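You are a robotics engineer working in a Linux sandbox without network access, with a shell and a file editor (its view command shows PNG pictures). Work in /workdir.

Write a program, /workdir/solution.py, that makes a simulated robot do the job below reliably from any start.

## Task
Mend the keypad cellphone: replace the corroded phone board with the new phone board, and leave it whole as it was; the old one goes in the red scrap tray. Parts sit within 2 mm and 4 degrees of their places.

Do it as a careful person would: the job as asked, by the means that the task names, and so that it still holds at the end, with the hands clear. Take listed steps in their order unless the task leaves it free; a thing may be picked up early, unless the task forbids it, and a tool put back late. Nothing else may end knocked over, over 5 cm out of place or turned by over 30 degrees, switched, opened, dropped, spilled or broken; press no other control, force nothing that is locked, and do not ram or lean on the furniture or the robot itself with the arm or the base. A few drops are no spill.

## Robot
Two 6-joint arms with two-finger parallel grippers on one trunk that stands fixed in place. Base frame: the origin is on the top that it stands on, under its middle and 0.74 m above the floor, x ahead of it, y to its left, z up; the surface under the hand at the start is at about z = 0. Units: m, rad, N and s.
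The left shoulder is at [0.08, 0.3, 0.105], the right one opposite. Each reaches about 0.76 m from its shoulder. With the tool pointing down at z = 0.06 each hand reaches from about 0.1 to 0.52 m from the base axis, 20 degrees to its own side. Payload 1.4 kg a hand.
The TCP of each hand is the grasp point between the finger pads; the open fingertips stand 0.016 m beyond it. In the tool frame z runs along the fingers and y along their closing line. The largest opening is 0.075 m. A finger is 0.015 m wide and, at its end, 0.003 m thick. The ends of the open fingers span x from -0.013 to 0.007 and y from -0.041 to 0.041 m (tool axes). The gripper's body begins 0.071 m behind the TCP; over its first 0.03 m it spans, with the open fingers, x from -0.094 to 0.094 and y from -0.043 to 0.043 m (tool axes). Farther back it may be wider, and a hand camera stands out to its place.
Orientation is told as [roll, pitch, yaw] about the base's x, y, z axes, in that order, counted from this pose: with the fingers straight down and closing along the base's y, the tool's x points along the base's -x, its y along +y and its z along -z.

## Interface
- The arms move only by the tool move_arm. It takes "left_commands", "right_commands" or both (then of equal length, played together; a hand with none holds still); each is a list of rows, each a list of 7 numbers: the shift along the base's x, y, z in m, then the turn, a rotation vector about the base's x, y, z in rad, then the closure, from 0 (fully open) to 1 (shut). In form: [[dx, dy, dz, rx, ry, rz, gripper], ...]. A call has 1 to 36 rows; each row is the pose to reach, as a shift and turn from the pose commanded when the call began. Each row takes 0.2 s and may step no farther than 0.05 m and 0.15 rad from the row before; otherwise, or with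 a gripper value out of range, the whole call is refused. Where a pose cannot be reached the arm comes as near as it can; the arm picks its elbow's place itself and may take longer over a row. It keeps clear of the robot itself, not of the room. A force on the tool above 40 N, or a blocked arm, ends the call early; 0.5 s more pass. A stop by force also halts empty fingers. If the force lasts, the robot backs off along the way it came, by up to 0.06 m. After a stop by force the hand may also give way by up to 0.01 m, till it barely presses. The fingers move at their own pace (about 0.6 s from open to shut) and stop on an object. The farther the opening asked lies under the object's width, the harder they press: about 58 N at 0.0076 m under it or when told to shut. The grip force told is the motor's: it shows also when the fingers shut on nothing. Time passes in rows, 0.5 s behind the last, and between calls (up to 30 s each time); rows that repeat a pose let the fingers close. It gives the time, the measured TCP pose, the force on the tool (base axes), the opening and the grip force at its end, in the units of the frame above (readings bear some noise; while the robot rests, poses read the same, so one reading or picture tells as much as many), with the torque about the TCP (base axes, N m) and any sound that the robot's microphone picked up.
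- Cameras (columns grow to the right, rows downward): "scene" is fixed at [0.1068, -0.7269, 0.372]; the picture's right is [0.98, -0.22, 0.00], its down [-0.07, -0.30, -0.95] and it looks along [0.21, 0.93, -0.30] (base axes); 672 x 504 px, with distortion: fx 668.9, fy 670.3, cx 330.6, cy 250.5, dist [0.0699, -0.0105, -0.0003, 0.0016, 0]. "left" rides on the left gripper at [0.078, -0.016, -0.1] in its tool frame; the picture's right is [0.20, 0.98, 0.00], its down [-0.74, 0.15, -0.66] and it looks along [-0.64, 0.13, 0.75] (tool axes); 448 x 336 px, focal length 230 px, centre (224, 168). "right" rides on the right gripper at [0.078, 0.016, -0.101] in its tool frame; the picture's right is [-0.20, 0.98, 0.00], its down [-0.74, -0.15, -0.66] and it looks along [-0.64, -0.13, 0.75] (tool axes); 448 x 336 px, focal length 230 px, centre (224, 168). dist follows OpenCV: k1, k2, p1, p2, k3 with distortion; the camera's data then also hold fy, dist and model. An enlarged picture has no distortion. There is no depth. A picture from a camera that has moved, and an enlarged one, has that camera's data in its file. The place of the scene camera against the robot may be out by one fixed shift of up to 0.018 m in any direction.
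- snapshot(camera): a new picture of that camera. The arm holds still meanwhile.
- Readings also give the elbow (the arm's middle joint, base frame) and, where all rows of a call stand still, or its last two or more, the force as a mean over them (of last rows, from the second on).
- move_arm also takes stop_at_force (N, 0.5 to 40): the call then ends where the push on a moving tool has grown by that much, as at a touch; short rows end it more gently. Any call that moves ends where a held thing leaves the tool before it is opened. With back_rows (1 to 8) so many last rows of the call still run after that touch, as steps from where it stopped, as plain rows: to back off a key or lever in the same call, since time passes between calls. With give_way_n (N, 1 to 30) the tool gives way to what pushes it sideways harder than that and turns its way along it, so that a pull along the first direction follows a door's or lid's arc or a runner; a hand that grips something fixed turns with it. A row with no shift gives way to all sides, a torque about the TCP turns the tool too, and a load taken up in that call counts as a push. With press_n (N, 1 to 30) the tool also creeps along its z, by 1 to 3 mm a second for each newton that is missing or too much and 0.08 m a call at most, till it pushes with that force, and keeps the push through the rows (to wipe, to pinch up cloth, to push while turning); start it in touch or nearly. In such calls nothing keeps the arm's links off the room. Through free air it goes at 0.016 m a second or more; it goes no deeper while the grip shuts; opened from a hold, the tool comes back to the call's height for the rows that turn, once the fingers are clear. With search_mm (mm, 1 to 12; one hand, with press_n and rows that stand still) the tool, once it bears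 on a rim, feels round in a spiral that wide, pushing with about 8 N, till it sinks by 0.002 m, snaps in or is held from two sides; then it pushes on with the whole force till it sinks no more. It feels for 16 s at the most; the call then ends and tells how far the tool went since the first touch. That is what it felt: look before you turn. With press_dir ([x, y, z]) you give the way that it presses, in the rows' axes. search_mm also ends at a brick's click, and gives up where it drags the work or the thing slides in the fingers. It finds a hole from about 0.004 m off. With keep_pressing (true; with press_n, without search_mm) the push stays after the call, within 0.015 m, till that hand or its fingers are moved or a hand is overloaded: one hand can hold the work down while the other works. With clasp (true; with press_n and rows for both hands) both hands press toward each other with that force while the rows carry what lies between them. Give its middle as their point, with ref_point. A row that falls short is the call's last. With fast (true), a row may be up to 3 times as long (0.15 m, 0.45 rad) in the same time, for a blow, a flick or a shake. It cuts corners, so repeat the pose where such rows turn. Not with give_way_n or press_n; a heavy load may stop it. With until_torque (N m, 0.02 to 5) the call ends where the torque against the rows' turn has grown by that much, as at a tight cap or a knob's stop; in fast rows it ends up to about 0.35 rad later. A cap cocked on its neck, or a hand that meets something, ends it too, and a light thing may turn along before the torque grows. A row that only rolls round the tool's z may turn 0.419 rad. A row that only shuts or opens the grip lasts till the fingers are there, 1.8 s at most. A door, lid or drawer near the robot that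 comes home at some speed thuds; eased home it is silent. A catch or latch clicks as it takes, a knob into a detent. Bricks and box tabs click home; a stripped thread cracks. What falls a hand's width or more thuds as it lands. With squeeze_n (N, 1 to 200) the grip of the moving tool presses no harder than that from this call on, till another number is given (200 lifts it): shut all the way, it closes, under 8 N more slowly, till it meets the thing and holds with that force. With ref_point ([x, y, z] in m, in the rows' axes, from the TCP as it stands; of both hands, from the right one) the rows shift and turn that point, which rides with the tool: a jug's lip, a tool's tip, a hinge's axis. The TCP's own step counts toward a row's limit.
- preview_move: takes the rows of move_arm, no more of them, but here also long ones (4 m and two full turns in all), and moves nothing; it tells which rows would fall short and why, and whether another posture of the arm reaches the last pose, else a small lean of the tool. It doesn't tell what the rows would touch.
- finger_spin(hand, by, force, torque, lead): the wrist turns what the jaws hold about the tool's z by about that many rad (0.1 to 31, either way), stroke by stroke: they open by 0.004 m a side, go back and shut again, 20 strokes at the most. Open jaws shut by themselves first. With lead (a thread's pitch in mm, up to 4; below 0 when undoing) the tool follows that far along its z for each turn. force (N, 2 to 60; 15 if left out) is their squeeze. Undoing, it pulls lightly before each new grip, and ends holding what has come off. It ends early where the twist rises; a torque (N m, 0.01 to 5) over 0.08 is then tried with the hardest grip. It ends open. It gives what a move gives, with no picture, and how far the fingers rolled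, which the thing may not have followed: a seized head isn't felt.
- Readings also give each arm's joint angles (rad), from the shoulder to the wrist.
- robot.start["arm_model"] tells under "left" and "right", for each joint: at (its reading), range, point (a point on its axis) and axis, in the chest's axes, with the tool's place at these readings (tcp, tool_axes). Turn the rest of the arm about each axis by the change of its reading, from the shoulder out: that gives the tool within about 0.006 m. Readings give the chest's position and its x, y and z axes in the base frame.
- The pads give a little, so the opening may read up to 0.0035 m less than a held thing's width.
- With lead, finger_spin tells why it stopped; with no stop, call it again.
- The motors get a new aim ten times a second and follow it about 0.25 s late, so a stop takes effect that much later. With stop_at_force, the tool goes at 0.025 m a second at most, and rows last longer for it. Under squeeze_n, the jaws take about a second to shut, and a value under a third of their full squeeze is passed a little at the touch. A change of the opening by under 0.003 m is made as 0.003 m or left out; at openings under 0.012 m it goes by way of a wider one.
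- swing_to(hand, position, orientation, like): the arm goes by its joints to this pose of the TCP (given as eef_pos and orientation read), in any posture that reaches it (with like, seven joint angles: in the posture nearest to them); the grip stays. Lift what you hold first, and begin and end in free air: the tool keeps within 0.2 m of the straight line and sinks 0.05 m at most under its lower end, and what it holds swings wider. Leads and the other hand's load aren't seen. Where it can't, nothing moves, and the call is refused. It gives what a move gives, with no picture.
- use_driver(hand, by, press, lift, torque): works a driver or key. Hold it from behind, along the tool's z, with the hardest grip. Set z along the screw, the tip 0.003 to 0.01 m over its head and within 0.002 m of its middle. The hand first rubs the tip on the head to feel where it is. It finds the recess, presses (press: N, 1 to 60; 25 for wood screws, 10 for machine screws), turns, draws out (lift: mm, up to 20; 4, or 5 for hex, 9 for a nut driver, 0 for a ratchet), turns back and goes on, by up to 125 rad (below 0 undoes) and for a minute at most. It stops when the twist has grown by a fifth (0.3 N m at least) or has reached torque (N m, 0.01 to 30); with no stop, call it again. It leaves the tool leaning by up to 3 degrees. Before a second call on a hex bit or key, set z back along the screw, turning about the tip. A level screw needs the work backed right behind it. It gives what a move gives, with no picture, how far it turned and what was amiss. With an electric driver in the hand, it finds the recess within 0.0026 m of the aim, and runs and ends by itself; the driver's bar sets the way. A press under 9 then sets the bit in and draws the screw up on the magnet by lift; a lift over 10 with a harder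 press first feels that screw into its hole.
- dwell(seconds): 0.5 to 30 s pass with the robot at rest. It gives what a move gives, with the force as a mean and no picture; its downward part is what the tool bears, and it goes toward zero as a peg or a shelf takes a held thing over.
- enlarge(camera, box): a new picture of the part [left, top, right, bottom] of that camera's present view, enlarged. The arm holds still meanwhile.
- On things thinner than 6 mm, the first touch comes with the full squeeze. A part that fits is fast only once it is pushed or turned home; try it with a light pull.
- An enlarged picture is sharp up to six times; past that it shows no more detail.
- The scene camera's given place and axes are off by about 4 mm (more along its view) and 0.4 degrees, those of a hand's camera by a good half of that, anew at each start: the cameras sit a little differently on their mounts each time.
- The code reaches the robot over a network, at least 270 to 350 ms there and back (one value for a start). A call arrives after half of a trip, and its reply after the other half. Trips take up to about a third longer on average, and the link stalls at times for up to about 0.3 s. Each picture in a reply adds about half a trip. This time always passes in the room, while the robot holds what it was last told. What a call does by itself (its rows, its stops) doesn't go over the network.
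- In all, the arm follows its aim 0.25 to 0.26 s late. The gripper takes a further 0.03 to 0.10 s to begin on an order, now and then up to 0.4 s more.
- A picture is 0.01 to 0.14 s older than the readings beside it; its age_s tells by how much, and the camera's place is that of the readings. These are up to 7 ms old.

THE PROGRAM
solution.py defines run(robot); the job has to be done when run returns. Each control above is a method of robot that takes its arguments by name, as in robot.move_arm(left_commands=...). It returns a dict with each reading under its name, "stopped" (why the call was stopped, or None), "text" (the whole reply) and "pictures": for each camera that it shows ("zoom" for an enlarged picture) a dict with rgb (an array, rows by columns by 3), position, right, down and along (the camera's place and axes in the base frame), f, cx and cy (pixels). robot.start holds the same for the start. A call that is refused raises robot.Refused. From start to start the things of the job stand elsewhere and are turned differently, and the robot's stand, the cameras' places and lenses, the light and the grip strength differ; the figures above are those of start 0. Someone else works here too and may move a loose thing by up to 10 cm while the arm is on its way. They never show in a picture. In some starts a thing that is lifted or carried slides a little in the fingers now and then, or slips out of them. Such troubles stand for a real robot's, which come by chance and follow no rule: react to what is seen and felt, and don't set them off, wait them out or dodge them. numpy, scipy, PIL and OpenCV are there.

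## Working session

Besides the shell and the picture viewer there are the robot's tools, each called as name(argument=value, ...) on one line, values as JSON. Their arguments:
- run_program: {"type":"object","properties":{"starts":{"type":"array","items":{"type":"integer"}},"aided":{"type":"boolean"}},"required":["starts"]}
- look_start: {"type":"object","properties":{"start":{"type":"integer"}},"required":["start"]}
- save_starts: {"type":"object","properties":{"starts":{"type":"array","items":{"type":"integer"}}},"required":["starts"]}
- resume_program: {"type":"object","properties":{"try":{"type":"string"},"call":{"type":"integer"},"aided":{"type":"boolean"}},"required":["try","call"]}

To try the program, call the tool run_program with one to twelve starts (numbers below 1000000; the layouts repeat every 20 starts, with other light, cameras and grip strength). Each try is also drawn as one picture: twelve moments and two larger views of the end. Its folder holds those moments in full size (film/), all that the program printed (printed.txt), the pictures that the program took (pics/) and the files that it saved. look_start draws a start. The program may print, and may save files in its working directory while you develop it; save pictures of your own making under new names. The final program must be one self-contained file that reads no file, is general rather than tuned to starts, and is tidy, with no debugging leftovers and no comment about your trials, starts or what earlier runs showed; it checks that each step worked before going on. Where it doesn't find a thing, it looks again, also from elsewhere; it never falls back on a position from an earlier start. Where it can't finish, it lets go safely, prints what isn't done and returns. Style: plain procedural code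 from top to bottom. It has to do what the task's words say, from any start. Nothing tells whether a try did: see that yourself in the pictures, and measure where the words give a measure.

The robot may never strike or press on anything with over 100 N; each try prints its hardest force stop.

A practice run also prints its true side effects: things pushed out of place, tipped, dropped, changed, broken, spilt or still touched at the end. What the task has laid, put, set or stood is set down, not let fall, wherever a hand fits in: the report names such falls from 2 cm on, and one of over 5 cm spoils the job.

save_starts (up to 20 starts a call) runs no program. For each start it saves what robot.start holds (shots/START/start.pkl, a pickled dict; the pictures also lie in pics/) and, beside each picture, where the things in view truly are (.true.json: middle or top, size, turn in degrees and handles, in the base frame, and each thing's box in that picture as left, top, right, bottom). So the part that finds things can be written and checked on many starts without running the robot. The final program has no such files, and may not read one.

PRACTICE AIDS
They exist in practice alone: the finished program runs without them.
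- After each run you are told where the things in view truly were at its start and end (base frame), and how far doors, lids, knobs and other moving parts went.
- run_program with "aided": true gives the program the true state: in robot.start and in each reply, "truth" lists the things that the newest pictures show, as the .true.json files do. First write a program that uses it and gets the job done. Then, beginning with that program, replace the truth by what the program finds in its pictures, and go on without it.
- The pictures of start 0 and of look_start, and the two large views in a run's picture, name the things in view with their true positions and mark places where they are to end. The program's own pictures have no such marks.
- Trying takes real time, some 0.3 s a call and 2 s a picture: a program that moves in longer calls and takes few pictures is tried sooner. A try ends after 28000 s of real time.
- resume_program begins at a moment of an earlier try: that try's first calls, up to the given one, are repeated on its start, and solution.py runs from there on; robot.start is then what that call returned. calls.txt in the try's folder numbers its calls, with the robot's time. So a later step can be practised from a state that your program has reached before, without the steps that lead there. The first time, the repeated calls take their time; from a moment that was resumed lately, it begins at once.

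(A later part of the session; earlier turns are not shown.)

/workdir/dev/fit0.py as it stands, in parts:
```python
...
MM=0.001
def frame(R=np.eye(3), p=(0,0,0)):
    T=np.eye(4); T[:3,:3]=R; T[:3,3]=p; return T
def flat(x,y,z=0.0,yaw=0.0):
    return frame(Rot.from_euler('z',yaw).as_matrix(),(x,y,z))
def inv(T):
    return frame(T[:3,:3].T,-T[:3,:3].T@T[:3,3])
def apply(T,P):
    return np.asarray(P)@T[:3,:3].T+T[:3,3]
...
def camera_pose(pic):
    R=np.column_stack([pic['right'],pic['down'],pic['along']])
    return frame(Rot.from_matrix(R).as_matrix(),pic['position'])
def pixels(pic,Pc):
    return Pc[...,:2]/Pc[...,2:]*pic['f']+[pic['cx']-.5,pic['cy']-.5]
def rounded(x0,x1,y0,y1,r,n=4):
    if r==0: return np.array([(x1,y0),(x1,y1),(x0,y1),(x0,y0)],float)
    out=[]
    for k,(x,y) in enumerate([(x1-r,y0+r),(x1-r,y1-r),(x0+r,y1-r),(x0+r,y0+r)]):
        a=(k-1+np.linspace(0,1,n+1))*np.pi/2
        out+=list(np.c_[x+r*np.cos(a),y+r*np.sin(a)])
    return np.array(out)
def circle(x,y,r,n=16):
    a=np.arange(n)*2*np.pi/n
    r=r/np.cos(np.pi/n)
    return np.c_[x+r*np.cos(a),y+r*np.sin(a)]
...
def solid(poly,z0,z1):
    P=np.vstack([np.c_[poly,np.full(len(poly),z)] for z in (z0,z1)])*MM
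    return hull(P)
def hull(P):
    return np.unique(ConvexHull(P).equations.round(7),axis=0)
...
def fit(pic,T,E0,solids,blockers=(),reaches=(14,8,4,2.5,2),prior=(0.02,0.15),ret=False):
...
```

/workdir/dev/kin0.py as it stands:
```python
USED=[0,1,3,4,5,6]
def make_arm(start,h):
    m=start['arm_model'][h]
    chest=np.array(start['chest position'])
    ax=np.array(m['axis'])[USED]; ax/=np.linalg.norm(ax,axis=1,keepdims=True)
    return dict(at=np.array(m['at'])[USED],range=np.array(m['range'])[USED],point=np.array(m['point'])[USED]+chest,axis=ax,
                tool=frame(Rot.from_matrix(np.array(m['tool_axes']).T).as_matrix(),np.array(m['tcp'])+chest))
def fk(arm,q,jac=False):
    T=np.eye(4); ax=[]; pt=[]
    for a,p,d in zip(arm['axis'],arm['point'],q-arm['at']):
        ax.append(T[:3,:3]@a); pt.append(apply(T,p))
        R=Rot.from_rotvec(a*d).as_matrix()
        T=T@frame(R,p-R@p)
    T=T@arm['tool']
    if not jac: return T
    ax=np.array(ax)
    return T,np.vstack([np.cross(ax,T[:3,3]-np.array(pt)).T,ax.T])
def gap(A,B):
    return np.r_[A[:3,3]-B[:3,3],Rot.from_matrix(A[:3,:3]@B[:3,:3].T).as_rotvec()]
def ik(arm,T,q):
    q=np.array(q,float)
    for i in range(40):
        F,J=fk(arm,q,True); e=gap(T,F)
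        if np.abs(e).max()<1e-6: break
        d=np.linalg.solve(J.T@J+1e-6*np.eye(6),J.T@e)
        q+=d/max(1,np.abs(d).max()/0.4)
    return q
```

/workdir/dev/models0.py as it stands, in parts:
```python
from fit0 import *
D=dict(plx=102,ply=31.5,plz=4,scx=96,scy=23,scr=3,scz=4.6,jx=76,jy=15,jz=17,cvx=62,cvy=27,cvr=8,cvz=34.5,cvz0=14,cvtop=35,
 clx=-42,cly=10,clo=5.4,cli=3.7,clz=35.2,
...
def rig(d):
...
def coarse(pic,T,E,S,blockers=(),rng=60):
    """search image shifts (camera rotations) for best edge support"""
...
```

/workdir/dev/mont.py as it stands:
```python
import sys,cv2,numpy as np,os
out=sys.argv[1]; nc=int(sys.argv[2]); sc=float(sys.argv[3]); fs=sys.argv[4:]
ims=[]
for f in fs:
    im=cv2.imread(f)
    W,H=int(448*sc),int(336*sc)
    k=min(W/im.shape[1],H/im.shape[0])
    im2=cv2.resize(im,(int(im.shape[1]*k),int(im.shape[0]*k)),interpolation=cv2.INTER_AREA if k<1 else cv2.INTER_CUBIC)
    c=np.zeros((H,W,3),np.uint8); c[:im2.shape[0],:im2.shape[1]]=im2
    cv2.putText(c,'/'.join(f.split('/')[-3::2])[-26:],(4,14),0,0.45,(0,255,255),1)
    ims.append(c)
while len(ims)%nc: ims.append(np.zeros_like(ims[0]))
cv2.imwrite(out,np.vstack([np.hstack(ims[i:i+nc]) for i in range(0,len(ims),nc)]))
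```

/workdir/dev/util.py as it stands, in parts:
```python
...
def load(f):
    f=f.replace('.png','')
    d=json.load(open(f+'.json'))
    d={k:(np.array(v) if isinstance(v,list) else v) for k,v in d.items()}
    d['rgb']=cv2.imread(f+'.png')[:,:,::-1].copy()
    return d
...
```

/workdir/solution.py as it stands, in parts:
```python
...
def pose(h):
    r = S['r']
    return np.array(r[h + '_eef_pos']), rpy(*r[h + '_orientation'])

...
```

View /workdir/pics/a.png

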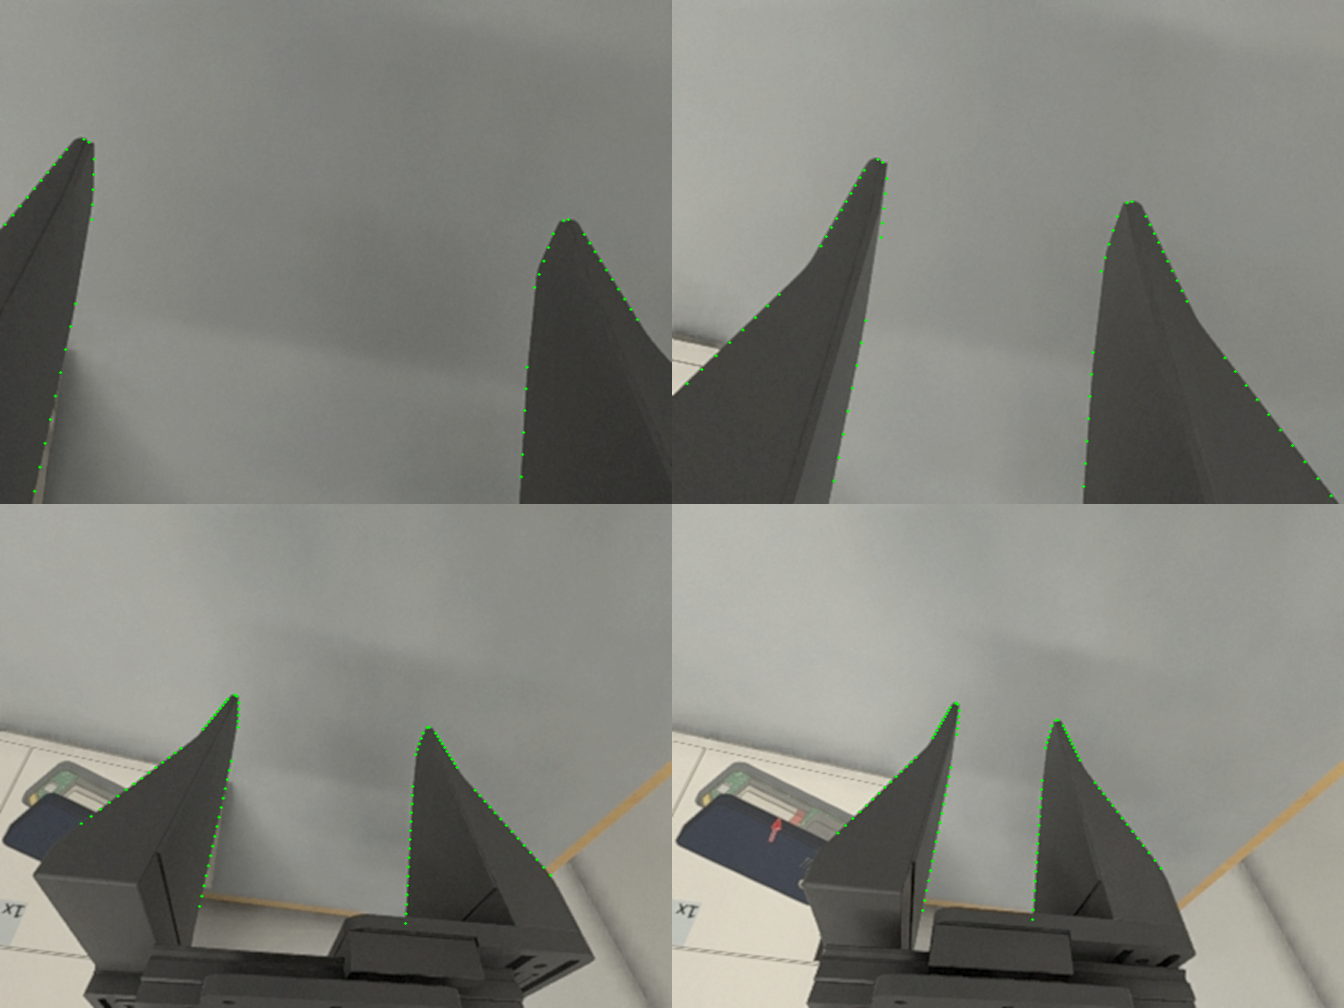

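```bash
cd /workdir/dev; cat > motion1.py <<'EOF'

R0 = np.diag([-1., 1., -1.])
BAND = np.array([0.006, 0.022, 0.016, 0.018, 0.017, 0.014])
FINGER = np.array([(5.8, 25.9, -54.9), (5.8, 7.8, -11.8), (5.7, 2.8, 16.1), (4.7, 0.2, 15.9), (-8.9, -0.35, 11.7), (-61, 3.2, -47.3)])
LOG = []

def finger_edges(width):
    out = []
    for s in (-1, 1):
        P = np.c_[FINGER[:, 0], s * (FINGER[:, 1] + width / MM / 2), FINGER[:, 2]] * MM
        for a, b, n in zip(P[:-1], P[1:], (14, 12, 3, 6, 16)):
            t = (b - a) / np.linalg.norm(b - a)
            out += [[*(a + k * (b - a)), *(t * s), -1] for k in np.linspace(0.2, 0.8, n)]
    return np.array(out)

def finger_solids(width):
    out = []
    for s in (-1, 1):
        for pts in ([FINGER[1], FINGER[2], FINGER[3], FINGER[4], (-29, 7.8, -11.8), (-29, 1, -11.8), (5.8, 1, -11.8)],
                    [FINGER[1], (-29, 7.8, -11.8), (-29, 1, -11.8), (5.8, 1, -11.8), (5.8, 28, -57), (5.8, 3, -70), (5.8, 28, -70), (-80, 4, -70), (-80, 28, -70)]):
            out.append(hull((np.array(pts) + [0, width / MM / 2, 0]) * [1, s, 1] * MM))
    out.append(solid(rounded(-90, 8, -60, 60, 0), -100, -66))
    return out

def make_hand(robot, name):
    arm = make_arm(robot.start, name)
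    arm.update(name=name, robot=robot, grip=0.0, tilt=np.zeros(3), rise=0.0)
    take_reading(arm, robot.start)
    arm['cmd'] = arm['read'].copy(); arm['qc'] = arm['q'].copy()
    pic = robot.start['pictures'][name]
    arm['mount'] = inv(arm['read']) @ camera_pose(pic)
    r = fit(pic, inv(arm['mount']), finger_edges(arm['width']), [], reaches=(12, 8, 4, 2), prior=(0.005, 0.003))
    print('mount', r['share'], (inv(r['T'])[:3, 3] - arm['mount'][:3, 3]) * 1000)
    arm['mount'] = inv(r['T'])
    return arm

def take_reading(arm, r):
    h = arm['name']
    arm['read'] = frame(Rot.from_euler('xyz', r[h + '_orientation']).as_matrix() @ R0, r[h + '_eef_pos'])
    arm['q'] = ik(arm, arm['read'], np.array(r[h + '_joint angles'])[USED])
    arm['width'] = r[h + '_grip_width']; arm['squeeze'] = r[h + '_grip_force']; arm['force'] = np.array(r[h + '_wrist_force'])
    arm['reply'] = r

def tilt_of(arm, p):
    d = p - arm['point'][0]
    return Rot.from_rotvec(Rot.from_euler('z', np.arctan2(d[1], d[0])).apply(arm['tilt'])).as_matrix()

def tool_pose(arm):
    T = arm['read']
    return frame(tilt_of(arm, T[:3, 3]) @ T[:3, :3], T[:3, 3] + [0, 0, arm['rise']])

def as_read(arm, T):
    return frame(tilt_of(arm, T[:3, 3]).T @ T[:3, :3], T[:3, 3] - [0, 0, arm['rise']])

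def reach(arm, T, q, margin=0.035):
    lo, hi = arm['range'][:, 0] + margin, arm['range'][:, 1] - margin
    q = np.clip(q, lo, hi); w = np.array([1, 1, 1, .03, .03, .03])
    for i in range(60):
        F, J = fk(arm, q, True); e = gap(T, F) * w; J = J * w[:, None]
        free = np.ones(6, bool)
        for k in range(3):
            Jf = J * free
            d = np.linalg.solve(Jf.T @ Jf + 1e-7 * np.eye(6), Jf.T @ e)
            free &= ~(((q >= hi) & (d > 0)) | ((q <= lo) & (d < 0)))
        q = np.clip(q + d / max(1, np.abs(d).max() / 0.3), lo, hi)
        if np.abs(d).max() < 1e-5: break
    return q

def play(arm, qs, grip=None, **kw):
    if grip is not None: arm['grip'] = grip
    rows = []; last = arm['qc']
    for q in qs:
        q = np.clip(q, arm['range'][:, 0] + 0.005, arm['range'][:, 1] - 0.005)
        d = gap(fk(arm, q), fk(arm, last))
        n = int(max(np.linalg.norm(d[:3]) / 0.046, np.linalg.norm(d[3:]) / 0.138)) + 1
        rows += [last + (q - last) * (i + 1) / n for i in range(n)]; last = q
    for k in range(0, len(rows), 36):
        part = rows[k:k + 36]
        cmds = [[*map(float, gap(fk(arm, q), arm['cmd'])), float(arm['grip'])] for q in part]
        r = arm['robot'].move_arm(**{arm['name'] + '_commands': cmds}, **kw)
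        take_reading(arm, r)
        arm['qc'] = part[-1]; arm['cmd'] = fk(arm, part[-1])
        extra = [l for l in r['text'].split('\n') if not l.startswith(('t:', 'left_', 'right_', 'chest', 'left joints', 'right joints'))]
        if extra or r['stopped']: print('   !!', r['t'], r['stopped'], extra)
        LOG.append(('move', arm['qc'].copy(), arm['q'].copy(), {a: b for a, b in r.items() if a != 'pictures'}))
        if r['stopped']:
            arm['qc'] = arm['q'].copy(); arm['cmd'] = arm['read'].copy()
            return False
    return True

def travel(arm, goals, step=0.03, grip=None, hold=1, **kw):
    qs = []; q = arm['q']; A = arm['read']
    for G in goals:
        B = as_read(arm, G); d = gap(B, A)
        n = int(max(np.linalg.norm(d[:3]) / step, np.linalg.norm(d[3:]) / (step * 4))) + 1
        for i in range(1, n + 1):
            q1 = reach(arm, frame(Rot.from_rotvec(d[3:] * i / n).as_matrix() @ A[:3, :3], A[:3, 3] + d[:3] * i / n), q)
            lead = BAND * np.clip((q1 - q) * n / 0.003, -1, 1)
            if i == 1: qs.append(q + lead * 0.8)
            qs.append(q1 + lead); q = q1
        A = B
    return play(arm, qs + qs[-1:] * hold, grip, **kw)

def settle(arm, goal, tol=0.0004, tries=8, verbose=False):
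    B = as_read(arm, goal); qg = reach(arm, B, arm['q']); B = fk(arm, qg)
    for i in range(tries):
        d = gap(B, arm['read']); e = qg - arm['q']; lead = arm['qc'] - arm['q']
        if verbose: print('     settle', i, (d * 1000).round(1), 'e', (e * 1000).round(1), 'lead', (lead * 1000).round(0))
        if max(np.linalg.norm(d[:2]), abs(d[2]) * 0.7, np.linalg.norm(d[3:]) * 0.05) < tol: break
        s = np.sign(e); small = np.abs(e) < tol * np.array([1.2, 1.5, 1.5, 2, 2, 6])
        push = np.maximum(lead * s, 0.75 * BAND)
        play(arm, [np.where(small, arm['q'] + 0.5 * lead, qg + s * push)] * 2)
    return i

def relax(arm):
    play(arm, [arm['q'] + 0.4 * (arm['qc'] - arm['q'])])

def picture(arm, box):
    r = arm['robot'].enlarge(camera=arm['name'], box=[float(b) for b in box])
    p = r['pictures']['zoom']
    LOG.append(('pic', arm['read'].copy(), arm['mount'].copy(), arm['width'], {a: b for a, b in p.items() if a != 'rgb'}, r.get('truth')))
    return p

def box_around(arm, pts, margin=14):
    Pc = apply(inv(tool_pose(arm) @ arm['mount']), pts)
    u = Pc[:, :2] / Pc[:, 2:] * 230.2 + [224, 168]
    lo, hi = np.maximum(u.min(0) - margin, 0), np.minimum(u.max(0) + margin, [448, 336])
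    h = min(max(hi[1] - lo[1], (hi[0] - lo[0]) * 0.75, 60), 336); size = np.array([h / 0.75, h])
    corner = np.clip((lo + hi - size) / 2, 0, [448, 336] - size)
    return [*corner, *(corner + size)]

def level(arm, Tco, z=0.0):
    """Part lying flat at height z: update tilt/rise, return its pose."""
    Tto = arm['mount'] @ Tco
    T = arm['read']; up = T[:3, :3] @ Tto[:3, 2]
    v = np.cross(up, [0, 0, 1]); v *= np.arcsin(np.linalg.norm(v)) / max(np.linalg.norm(v), 1e-9)
    d = T[:3, 3] - arm['point'][0]
    arm['tilt'] = Rot.from_euler('z', -np.arctan2(d[1], d[0])).apply(v)
    arm['rise'] += z - (tool_pose(arm) @ Tto)[2, 3]
    return tool_pose(arm) @ Tto

def fingers(arm):
    return (inv(arm['mount']), finger_solids(arm['width']), 0.0015)

def above(W, x, z, y=0.0):
    return W @ frame(R0, [x, y, z])

def measure(arm, W, model, z=0.0, rng=0, tag=''):
    E, S = model
    pic = picture(arm, box_around(arm, apply(W, E[:, :3]), 14 + rng / 2))
    T = inv(tool_pose(arm) @ arm['mount']) @ W; bl = [fingers(arm)]
    if rng: T = coarse(pic, T, E, S, bl, rng)
    r = fit(pic, T, E, S, bl, reaches=(8, 5, 3, 2), prior=(0.02, 0.08))
    W1 = level(arm, r['T'], z)
    print('measure', tag, round(r['share'], 2), r['n'], round(r['rms'], 2), 'W', W1[:3, 3], round(np.degrees(np.arctan2(W1[1, 0], W1[0, 0])), 2), 'tilt', arm['tilt'], 'rise', round(arm['rise'], 4))
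    return W1

def status(arm, tag, W=np.eye(4)):
    r = arm['reply']; T = inv(W) @ tool_pose(arm)
    print(tag, 't', r['t'], 'p', (T[:3, 3] * 1000).round(1), 'r', (Rot.from_matrix(T[:3, :3] @ R0).as_rotvec() * 1000).round(0), 'F', arm['force'], 'w', arm['width'], arm['squeeze'], 'lead', ((arm['qc'] - arm['q']) * 1000).round(0))

def truth(r):
    t = r['truth']; t = t['things'] if isinstance(t, dict) else t
    return {x['name']: x for x in t}
EOF
python3 - <<'EOF'
import pickle
D=pickle.load(open('ba1.pkl','rb'))[0]
s=open('models0.py').read().replace('from fit0 import *\n','')
s=s.replace('CNT={}','D.update(%r)\nCNT={}'%{k:round(float(v),2) for k,v in D.items()})
open('models1.py','w').write(s)
EOF
cat > e5.py <<'EOF'
import pickle
np.set_printoptions(precision=4, suppress=True, linewidth=200)
def scene_zoom(robot, P, w):
    p = robot.start['pictures']['scene']; u = pixels(p, apply(inv(camera_pose(p)), P))
    return robot.enlarge(camera='scene', box=[float(x) for x in (u[0]-w/2, u[1]-w*3/8, u[0]+w/2, u[1]+w*3/8)])

def body(robot):
    arm = make_hand(robot, 'left')
    c = truth(robot.start)['blue back cover']['centre']
    W = flat(c[0], c[1], 0, -np.pi/2)
    RIG = rig(D)
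    travel(arm, [above(W, -0.04, 0.10)], hold=3); relax(arm)
    W = measure(arm, W, RIG, rng=60)
    travel(arm, [above(W, -0.02, 0.075)]); settle(arm, above(W, -0.02, 0.075), verbose=True); relax(arm)
    W = measure(arm, W, RIG)
    travel(arm, [above(W, -0.015, 0.058)], step=0.01); settle(arm, above(W, -0.015, 0.058), verbose=True); relax(arm)
    W = measure(arm, W, RIG)
    G = above(W, -0.015, 0.0405)
    travel(arm, [G], step=0.006); settle(arm, G, verbose=True); relax(arm)
    W = measure(arm, W, RIG); status(arm, 'at grip', W)
    play(arm, [arm['qc']] * 4, grip=1.0); status(arm, 'gripped', W)
    picture(arm, [0, 0, 448, 336])
    scene_zoom(robot, W[:3, 3] + [0, 0, .03], 150)
    q = arm['q'].copy(); T0 = tool_pose(arm)
    for i in range(1, 12):
        q1 = reach(arm, as_read(arm, flat(0, 0, 0.006 * i) @ T0), q)
        play(arm, [q1 + BAND * np.clip((q1 - q) / .003, -1, 1)]); status(arm, 'pull', W)
        if tool_pose(arm)[2, 3] > T0[2, 3] + 0.02: break
    picture(arm, [0, 0, 448, 336])
    scene_zoom(robot, W[:3, 3] + [0, 0, .03], 150)
    P = flat(0.26, 0.33, 0, -np.pi/2)
    travel(arm, [above(W, -0.015, 0.085), above(P, -0.015, 0.07), above(P, -0.015, 0.035)]); status(arm, 'over', P)
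    travel(arm, [above(P, -0.015, 0.017)], step=0.005); status(arm, 'down', P)
    play(arm, [arm['qc']] * 4, grip=0.0)
    travel(arm, [above(P, -0.015, 0.08)]); picture(arm, [112, 20, 336, 188])
    scene_zoom(robot, W[:3, 3] + [0, 0, .02], 130)
    scene_zoom(robot, P[:3, 3], 130)
    for x, z, yaw, box in ((-0.03, 0.075, 0, [100, 0, 380, 210]), (0.0, 0.06, 0, [100, 0, 380, 210]), (-0.025, 0.075, 0.7, [80, 30, 380, 255]), (-0.025, 0.075, 1.5, [60, 30, 400, 285]), (-0.025, 0.075, -0.6, [80, 30, 380, 255])):
        travel(arm, [flat(0, 0, 0.085 - tool_pose(arm)[2, 3]) @ tool_pose(arm), above(W @ flat(0, 0, 0, yaw), x, 0.085), above(W @ flat(0, 0, 0, yaw), x, z)], hold=3); relax(arm)
        picture(arm, box)
    print(truth(arm['reply']))

def run(robot):
    try: body(robot)
    finally: pickle.dump(LOG, open('log.pkl', 'wb'))
EOF
cat fit0.py kin0.py models1.py motion1.py e5.py > ../solution.py
```

```text
(no output)
```

run_program(starts=[18], aided=true)

```text
start 18: the program ran to its end; ended at 98 s after 68 calls; force stops 0; side effects: none; picture: runs/009_start18/film.png
truly, at the start (base frame, m): new phone board middle [0.304, 0.243, 0.007], turned 60.0 degrees; blue back cover middle [0.375, 0.08, 0.028], turned -90.0 degrees; scrap top [0.375, -0.116, 0.004], turned -96.0 degrees; red scrap tray middle [0.375, -0.116, 0.013], turned -96.0 degrees; leaflet middle [0.581, 0.064, 0.133], turned -87.0 degrees
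truly, at the end (base frame, m): new phone board middle [0.304, 0.243, 0.007], turned 60.0 degrees; white battery middle [0.375, 0.066, 0.028], turned -90.0 degrees; blue back cover middle [0.255, 0.329, 0.007], turned -89.0 degrees; corroded phone board middle [0.375, 0.08, 0.025], turned -90.0 degrees; scrap top [0.375, -0.116, 0.004], turned -96.0 degrees; leaflet middle [0.581, 0.064, 0.133], turned -87.0 degrees; red scrap tray middle [0.375, -0.116, 0.013], turned -96.0 degrees
0.4  1.1  0.3  1.  -0.1  2.5] e [-2.5 -0.8  0.2  1.1  0.9 -0.1] lead [  2. -19.  -3. -12. -12.  -0.]
     settle 7 [-0.4 -1.6 -0.1 -4.  -0.1 -2.5] e [ 2.6 -0.  -0.1 -2.3 -3.1  0.2] lead [ -2. -19.  -2.  11.  10.   0.]
measure  0.83 288 0.32 W [0.3744 0.0752 0.    ] -91.04 tilt [0.0177 0.0234 0.    ] rise -0.0002
at grip t 47.0 p [-15.6   0.5  40.4] r [ 4. -5. -1.] F [0.2 0.2 0.1] w 0.0749 0.1 lead [ 2. -4. -0. -5. -4.  1.]
gripped t 49.6 p [-15.7  -0.1  40.3] r [ 2. -4.  1.] F [ 0.1  0.6 -0.3] w 0.0533 56.0 lead [ 2. -4. -1. -6. -4. -1.]
pull t 51.7 p [-16.8  -0.9  41. ] r [-1. -1.  1.] F [-3.8  3.1 -8.7] w 0.0533 57.1 lead [  1. -25. -33.  34.  -1.   1.]
pull t 52.8 p [-16.6  -1.2  41.4] r [-1. -1.  1.] F [ -5.4   4.8 -12.5] w 0.0533 56.7 lead [ -0. -29. -50.  55.  -1.   0.]
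   !! 53.8 None ['heard: pop']
pull t 53.8 p [-14.    2.5  54.9] r [ 9. -8.  1.] F [-0.5  0.3 -4. ] w 0.0533 56.5 lead [  0. -29. -19.  36.  -1.  -0.]
pull t 54.9 p [-16.2  -0.3  59. ] r [-5.  2.  1.] F [-0.2  0.9 -3.9] w 0.0533 57.1 lead [  1. -32. -22.  26.  -0.   1.]
pull t 56.0 p [-15.9  -0.1  64.2] r [-5.  2.  1.] F [-0.3  0.7 -3.7] w 0.0533 56.9 lead [  0. -33. -24.  28.  -0.   0.]
over t 61.3 p [-14.2  -3.4  32.5] r [-18.   5.   2.] F [-0.5 -1.9  2.5] w 0.0533 56.6 lead [ -8.  14.  11. -22.  -5. -10.]
down t 63.4 p [-14.4  -5.2  18.4] r [-32.  -2.  -1.] F [-0.1 -3.5  9.8] w 0.0533 56.6 lead [ -7.  15.  28. -55. -16. -14.]
{'new phone board': {'name': 'new phone board', 'centre': [0.304, 0.243, 0.007], 'size': [0.114, 0.045, 0.013], 'yaw': 60.0, 'tilt': 0, 'foot_top_z': [0.0, 0.013]}, 'white battery': {'name': 'white battery', 'centre': [0.375, 0.066, 0.028], 'size': [0.053, 0.034, 0.008], 'yaw': -90.0, 'tilt': 0, 'foot_top_z': [0.024, 0.032]}, 'blue back cover': {'name': 'blue back cover', 'centre': [0.255, 0.329, 0.007], 'size': [0.124, 0.054, 0.014], 'yaw': -89.0, 'tilt': 0, 'foot_top_z': [0.0, 0.014]}, 'corroded phone board': {'name': 'corroded phone board', 'centre': [0.375, 0.08, 0.025], 'size': [0.114, 0.045, 0.013], 'yaw': -90.0, 'tilt': 0, 'foot_top_z': [0.018, 0.031]}, 'scrap': {'name': 'scrap', 'top': [0.375, -0.116, 0.004], 'size': [0.164, 0.104], 'yaw': -96.0}, 'leaflet': {'name': 'leaflet', 'centre': [0.581, 0.064, 0.133], 'size': [0.42, 0.193, 0.265], 'yaw': -87.0, 'tilt': 0, 'foot_top_z': [0.0, 0.265]}, 'red scrap tray': {'name': 'red scrap tray', 'centre': [0.375, -0.116, 0.013], 'size': [0.17, 0.11, 0.025], 'yaw': -96.0, 'tilt': 0, 'foot_top_z': [0.0, 0.025]}}
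```

```bash
cd /workdir/runs/009_start18; head -34 printed.txt; cd pics; ls *zoom.png | tr '\n' ' '; python3 /workdir/dev/mont.py /workdir/pics/a.png 3 1.2 $(ls *zoom.png | sed -n '4,12p')
```

```text
mount 0.8529411764705882 [-0.9715 -1.3809  1.666 ]
measure  0.76 345 0.32 W [0.3743 0.0769 0.    ] -91.13 tilt [0.0258 0.0239 0.    ] rise 0.0011
     settle 0 [  1.6  -1.5   1.2  -8.8 -10.6  -0.3] e [  0.4  -5.1   1.6 -10.2  -0.5   0.2] lead [  6.  17.  18. -28. -17.  14.]
     settle 1 [ 0.3 -1.   1.8 -5.6 -3.7 -2.5] e [ 0.8 -3.8 -2.4 -0.2 -2.3 -1.6] lead [  4. -20.  15. -28. -11.   5.]
     settle 2 [ 0.1 -0.4  1.6 -3.6 -3.7 -2.5] e [ 0.6 -4.6 -0.  -0.5 -0.7 -1.9] lead [  5. -25. -12. -15. -13.   2.]
     settle 3 [ 0.  -0.5  1.2 -3.6 -1.7 -0.5] e [ 0.3 -2.7 -1.3  0.4 -1.8 -0.2] lead [  5. -28.  -7.  -6.  -8.   3.]
     settle 4 [ 0.2 -0.3  0.9 -3.6 -1.7 -0.5] e [-0.4 -2.4 -0.5 -0.6 -1.8 -0.9] lead [  2. -30. -12.  -4. -15.   1.]
     settle 5 [ 0.1 -0.1  0.6 -1.6  0.2 -0.6] e [-0.4 -0.4 -2.1  1.7 -1.4 -1. ] lead [  1. -30.  -8.   0. -16.   0.]
     settle 6 [ 1.  -0.3  1.  -1.6 -3.7 -0.5] e [-0.4 -0.3 -3.8  0.1  1.  -0.9] lead [  0. -15. -16.  14. -15.   0.]
     settle 7 [-0.2 -0.7  0.6 -4.6  0.3 -0.6] e [ 0.2 -1.6 -0.6 -0.3 -3.8 -0.3] lead [  1.  -9. -16.   6.   9.   1.]
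measure  0.84 331 0.31 W [0.3741 0.0764 0.    ] -91.07 tilt [0.021  0.0269 0.    ] rise -0.0001
     settle 0 [ 1.5 -2.3 -0.8 -4.3 -6.4 -2.4] e [ 2.6  3.  -2.  -8.6  0.6  0.2] lead [  9.  25.  14. -27.  18.  14.]
     settle 1 [ 0.4 -0.7  1.3 -2.3 -4.4 -2.5] e [ 1.4 -2.9 -1.3 -0.7  0.9 -1.1] lead [ 10.  22. -13. -27.   9.   6.]
     settle 2 [ 0.2 -0.4  0.5 -1.3 -3.4 -1.5] e [ 1.1 -2.3  1.2 -2.3  1.1 -0.4] lead [ 11. -19. -12. -15.  14.   4.]
     settle 3 [ 0.6  0.4  0.5 -1.3 -3.4  0.5] e [-1.2 -2.8  1.9 -2.6  1.1 -0.7] lead [ 10. -22.  14. -18.  15.   1.]
     settle 4 [-0.1 -1.3  0.5 -1.2 -1.4 -4.6] e [ 3.   0.1 -2.5  0.5 -0.1 -1.5] lead [ -1. -21.  11. -17.  15.  -0.]
     settle 5 [ 0.7  0.1  0.5 -1.2 -2.4  0.5] e [-1.  -1.  -0.9 -0.8  0.5 -0.6] lead [  3. -12. -13. -10.   8.   1.]
     settle 6 [ 0.1 -0.6  0.1 -1.2 -0.4 -3.6] e [ 1.   0.2 -1.  -0.2 -0.8 -2.6] lead [ -3. -16. -14. -14.   3.  -2.]
     settle 7 [ 0.7  0.7  0.2  0.8 -2.5  2.5] e [-1.6 -0.8  0.4 -1.1  2.1  0.8] lead [  3.  -9. -13.  -8.   4. -10.]
measure  0.85 320 0.34 W [0.3748 0.0766 0.    ] -90.95 tilt [0.0177 0.028  0.    ] rise -0.0004
     settle 0 [ 2.1 -0.5 -0.2 -2.1 -5.1  0.6] e [-1.7  2.9 -3.8 -4.3  1.5 -1.1] lead [  1.  25.  12. -22.  19.   8.]
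     settle 1 [-0.2 -1.8  1.5 -5.1 -4.  -2.4] e [ 3.4 -3.9 -0.9 -1.6 -1.4  1. ] lead [ -1.  21. -13. -24.  17.   6.]
     settle 2 [ 0.4  1.3  0.8  1.  -0.1  2.5] e [-2.9 -1.7 -0.5  2.7  0.9 -0.5] lead [  2. -18. -13. -21. -12.   2.]
     settle 3 [-0.3 -1.4  0.3 -4.  -0.1 -0.5] e [ 2.  -0.3 -1.4 -0.9 -3.1  1.5] lead [ -3. -19.  -8.  13.  10.   3.]
     settle 4 [ 0.5  0.9  0.8  1.  -2.1  2.5] e [-1.8 -1.9 -0.1  1.   2.1  0.7] lead [  3. -11. -12. -13. -11.   1.]
     settle 5 [-0.4 -1.1  0.3 -4.  -0.1 -1.5] e [ 1.6 -1.5  0.4 -1.5 -3.1  0.1] lead [ -3. -18.  -6.  12.  10.  -0.]
     settle 6 [ 0.4  1.1  0.3  1.  -0.1  2.5] e [-2.5 -0.8  0.2  1.1  0.9 -0.1] lead [  2. -19.  -3. -12. -12.  -0.]
     settle 7 [-0.4 -1.6 -0.1 -4.  -0.1 -2.5] e [ 2.6 -0.  -0.1 -2.3 -3.1  0.2] lead [ -2. -19.  -2.  11.  10.   0.]
measure  0.83 288 0.32 W [0.3744 0.0752 0.    ] -91.04 tilt [0.0177 0.0234 0.    ] rise -0.0002
at grip t 47.0 p [-15.6   0.5  40.4] r [ 4. -5. -1.] F [0.2 0.2 0.1] w 0.0749 0.1 lead [ 2. -4. -0. -5. -4.  1.]
gripped t 49.6 p [-15.7  -0.1  40.3] r [ 2. -4.  1.] F [ 0.1  0.6 -0.3] w 0.0533 56.0 lead [ 2. -4. -1. -6. -4. -1.]
pull t 51.7 p [-16.8  -0.9  41. ] r [-1. -1.  1.] F [-3.8  3.1 -8.7] w 0.0533 57.1 lead [  1. -25. -33.  34.  -1.   1.]
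pull t 52.8 p [-16.6  -1.2  41.4] r [-1. -1.  1.] F [ -5.4   4.8 -12.5] w 0.0533 56.7 lead [ -0. -29. -50.  55.  -1.   0.]
   !! 53.8 None ['heard: pop']
004_zoom.png 017_zoom.png 031_zoom.png 044_zoom.png 047_zoom.png 048_zoom.png 055_zoom.png 056_zoom.png 063_zoom.png 064_zoom.png 065_zoom.png 069_zoom.png 073_zoom.png 077_zoom.png 081_zoom.png 085_zoom.png 
```

View /workdir/pics/a.png

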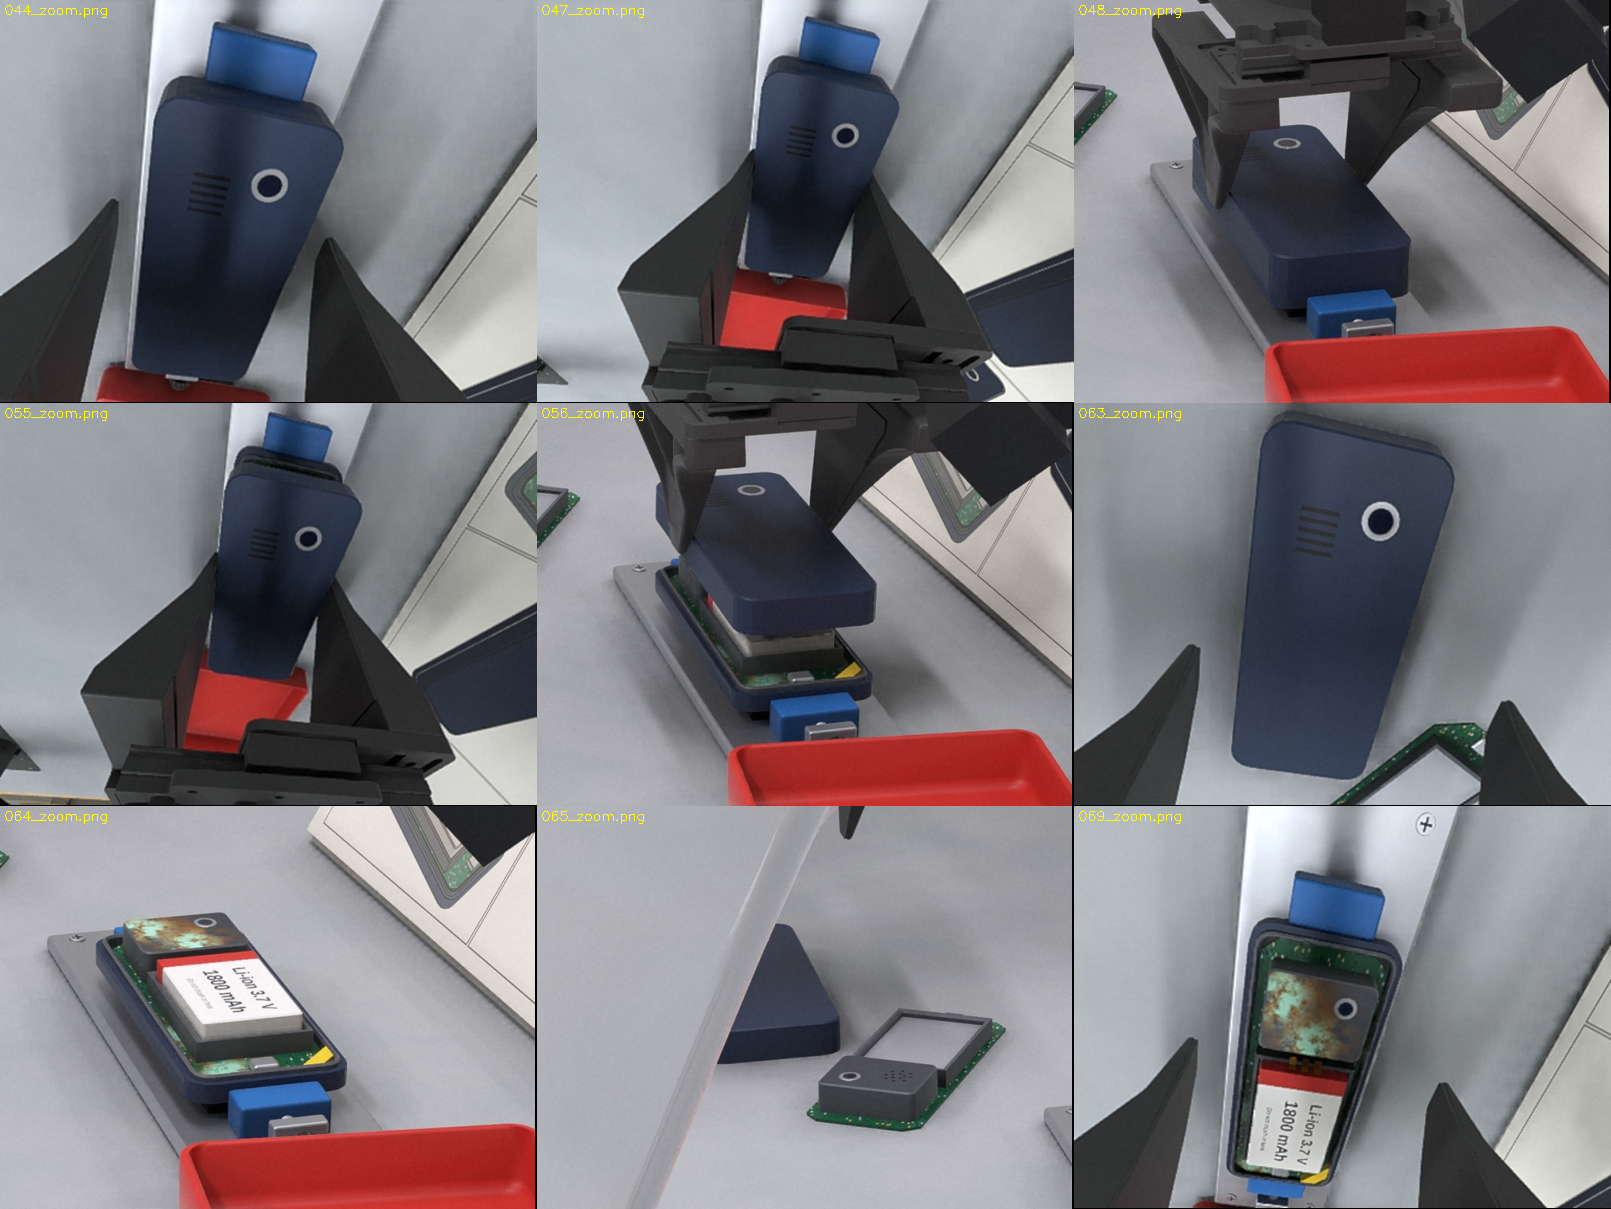

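```bash
cd /workdir/runs/009_start18/pics; python3 - <<'EOF'
import cv2,numpy as np
g=lambda im:np.clip(255*(im/255.)**.7,0,255).astype(np.uint8)
a=cv2.resize(g(cv2.imread('064_zoom.png')[120:400,40:460]),None,fx=3.2,fy=3.2,interpolation=cv2.INTER_CUBIC)
cv2.imwrite('/workdir/pics/a.png',a)
ims=[cv2.resize(g(cv2.imread(f+'_zoom.png')),None,fx=1.7,fy=1.7,interpolation=cv2.INTER_CUBIC) for f in('073','077','081','085')]
cv2.imwrite('/workdir/pics/b.png',np.vstack([np.hstack(ims[:2]),np.hstack(ims[2:])]))
EOF
```

```text
(no output)
```

View /workdir/pics/a.png

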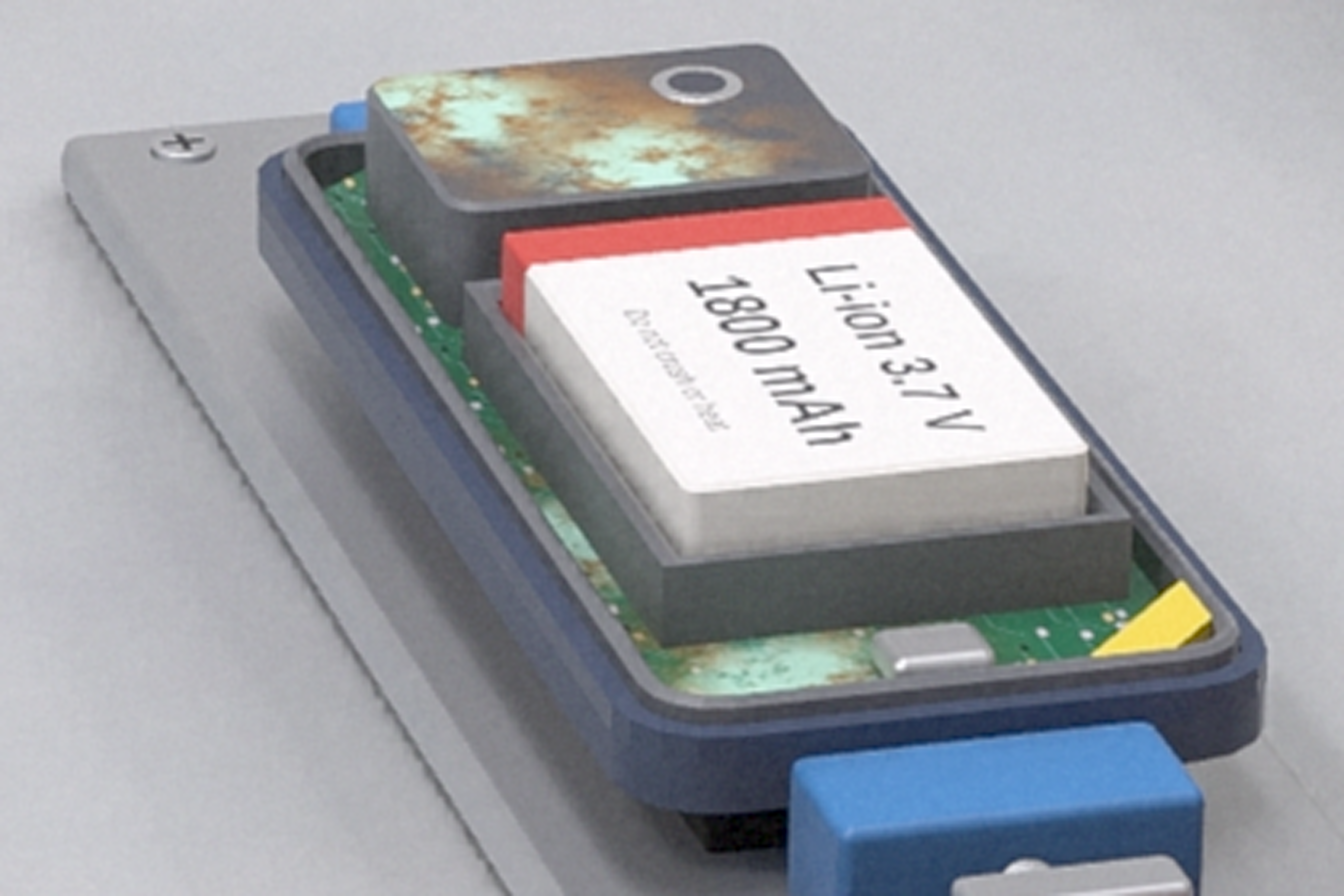

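View /workdir/pics/b.png

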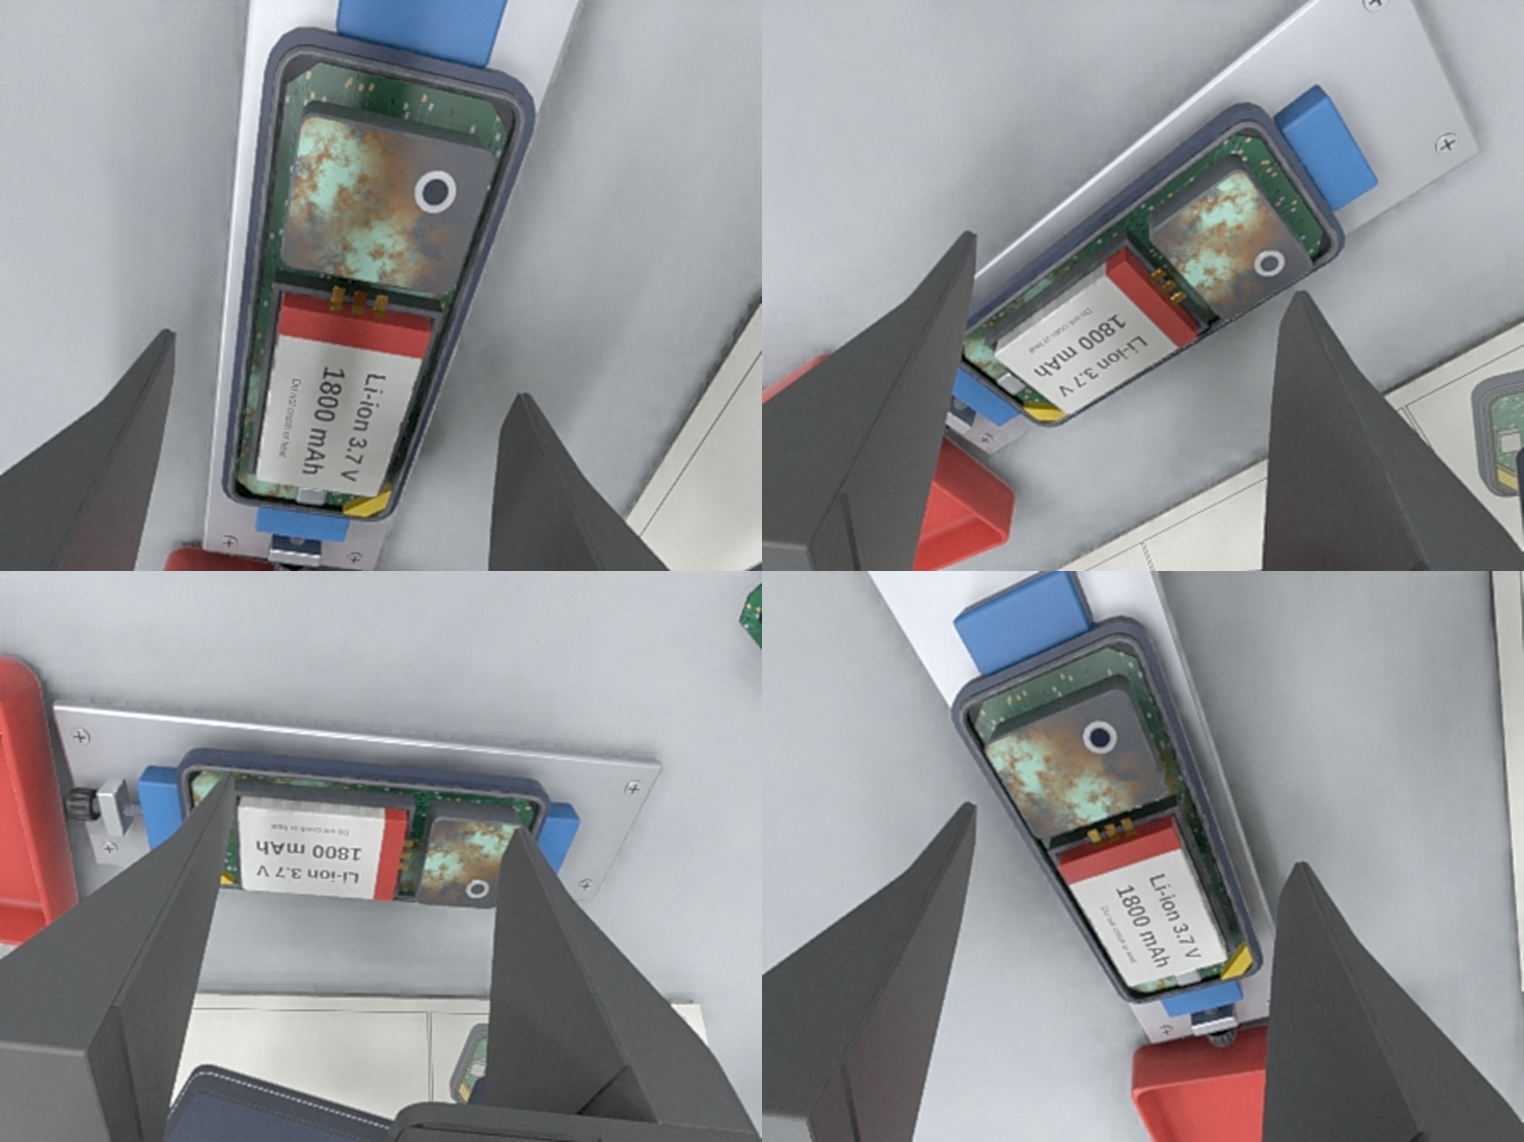

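```bash
cd /workdir/dev; cat > e6.py <<'EOF'
import pickle
np.set_printoptions(precision=4, suppress=True, linewidth=200)
def body(robot):
    arm = make_hand(robot, 'left')
    c = truth(robot.start)['blue back cover']['centre']
    W = flat(c[0], c[1], 0, -np.pi/2)
    travel(arm, [above(W, -0.03, 0.095)], hold=3); relax(arm)
    q0 = arm['q'].copy()
    sg = np.array([1, -1, 1, -1, 1, 1]) * [0.8, 1, 1, 1, 1, 1]
    LOG.append(('mark',))
    for k in list(range(0, 45)) + list(range(44, -30, -1)) + list(range(-30, 10)):
        play(arm, [q0 + sg * k * 0.002] * 2)

def run(robot):
    try: body(robot)
    finally: pickle.dump(LOG, open('log.pkl', 'wb'))
EOF
cat fit0.py kin0.py models1.py motion1.py e6.py > ../solution.py
```

```text
(no output)
```

run_program(starts=[18,1], aided=true)

```text
start 18: the program ran to its end; ended at 206 s after 161 calls; force stops 0; side effects: none; picture: runs/010_start18/film.png
truly, at the start (base frame, m): new phone board middle [0.304, 0.243, 0.007], turned 60.0 degrees; blue back cover middle [0.375, 0.08, 0.028], turned -90.0 degrees; scrap top [0.375, -0.116, 0.004], turned -96.0 degrees; red scrap tray middle [0.375, -0.116, 0.013], turned -96.0 degrees; leaflet middle [0.581, 0.064, 0.133], turned -87.0 degrees
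truly, at the end (base frame, m): new phone board middle [0.304, 0.243, 0.007], turned 60.0 degrees; blue back cover middle [0.375, 0.08, 0.028], turned -90.0 degrees; scrap top [0.375, -0.116, 0.004], turned -96.0 degrees; leaflet middle [0.581, 0.064, 0.133], turned -87.0 degrees; red scrap tray middle [0.375, -0.116, 0.013], turned -96.0 degrees
mount 0.8529411764705882 [-0.9715 -1.3809  1.666 ]

start 1: the program ran to its end; ended at 204 s after 161 calls; force stops 0; side effects: none; picture: runs/010_start1/film.png
truly, at the start (base frame, m): new phone board middle [0.245, 0.451, 0.007], turned 40.0 degrees; blue back cover middle [0.375, 0.23, 0.028], turned -90.0 degrees; scrap top [0.324, 0.042, 0.004], turned -101.0 degrees; leaflet middle [0.607, 0.268, 0.133], turned -93.0 degrees; red scrap tray middle [0.324, 0.042, 0.013], turned -101.0 degrees
truly, at the end (base frame, m): new phone board middle [0.245, 0.451, 0.007], turned 40.0 degrees; blue back cover middle [0.375, 0.23, 0.028], turned -90.0 degrees; scrap top [0.324, 0.042, 0.004], turned -101.0 degrees; leaflet middle [0.607, 0.268, 0.133], turned -93.0 degrees; red scrap tray middle [0.324, 0.042, 0.013], turned -101.0 degrees
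mount 0.803921568627451 [0.9232 0.1254 2.1812]
```

```bash
cd /workdir/dev; cat > t8.py <<'EOF'
import pickle,numpy as np,cv2
im=np.full((600,1500,3),255,np.uint8)
for row,run in enumerate(['010_start18','010_start1']):
    L=pickle.load(open(f'../runs/{run}/log.pkl','rb')); k=[i for i,l in enumerate(L) if l[0]=='mark'][0]
    C=np.array([l[1] for l in L[k+1:]]); Q=np.array([np.array(l[3]['left_joint angles'])[[0,1,3,4,5,6]] for l in L[k+1:]]); Q2=np.array([l[2] for l in L[k+1:]])
    print((Q2-Q).std(0)*1000,(Q2-Q).mean(0)*1000)
    for j in range(6):
        x=(Q2[:,j]-Q2[:,j].mean())*1800+125+250*j; y=150+300*row-(C[:,j]-Q2[:,j])*3500
        for v in range(-30,31,10): cv2.line(im,(250*j+5,int(150+300*row-v*3.5)),(250*j+245,int(150+300*row-v*3.5)),(200,200,200) if v else (0,0,0))
        cv2.polylines(im,[np.c_[x,y].astype(np.int32)],False,(255,0,0))
        for a,b in zip(x,y): cv2.circle(im,(int(a),int(b)),2,(0,0,255),-1)
cv2.imwrite('../pics/a.png',im)
EOF
python3 t8.py
```

```text
[0.70372011 0.9807039  1.26865295 1.23847158 0.87785932 0.88759897] [-0.12665959  0.21863171  0.04545281  0.00214678 -0.06994184 -0.17339086]
[0.70347025 0.86621391 1.07435492 0.88825519 0.92759812 0.91437991] [-0.00174164  0.05091718 -0.18870433  0.21015434  0.11081436 -0.23126789]
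```

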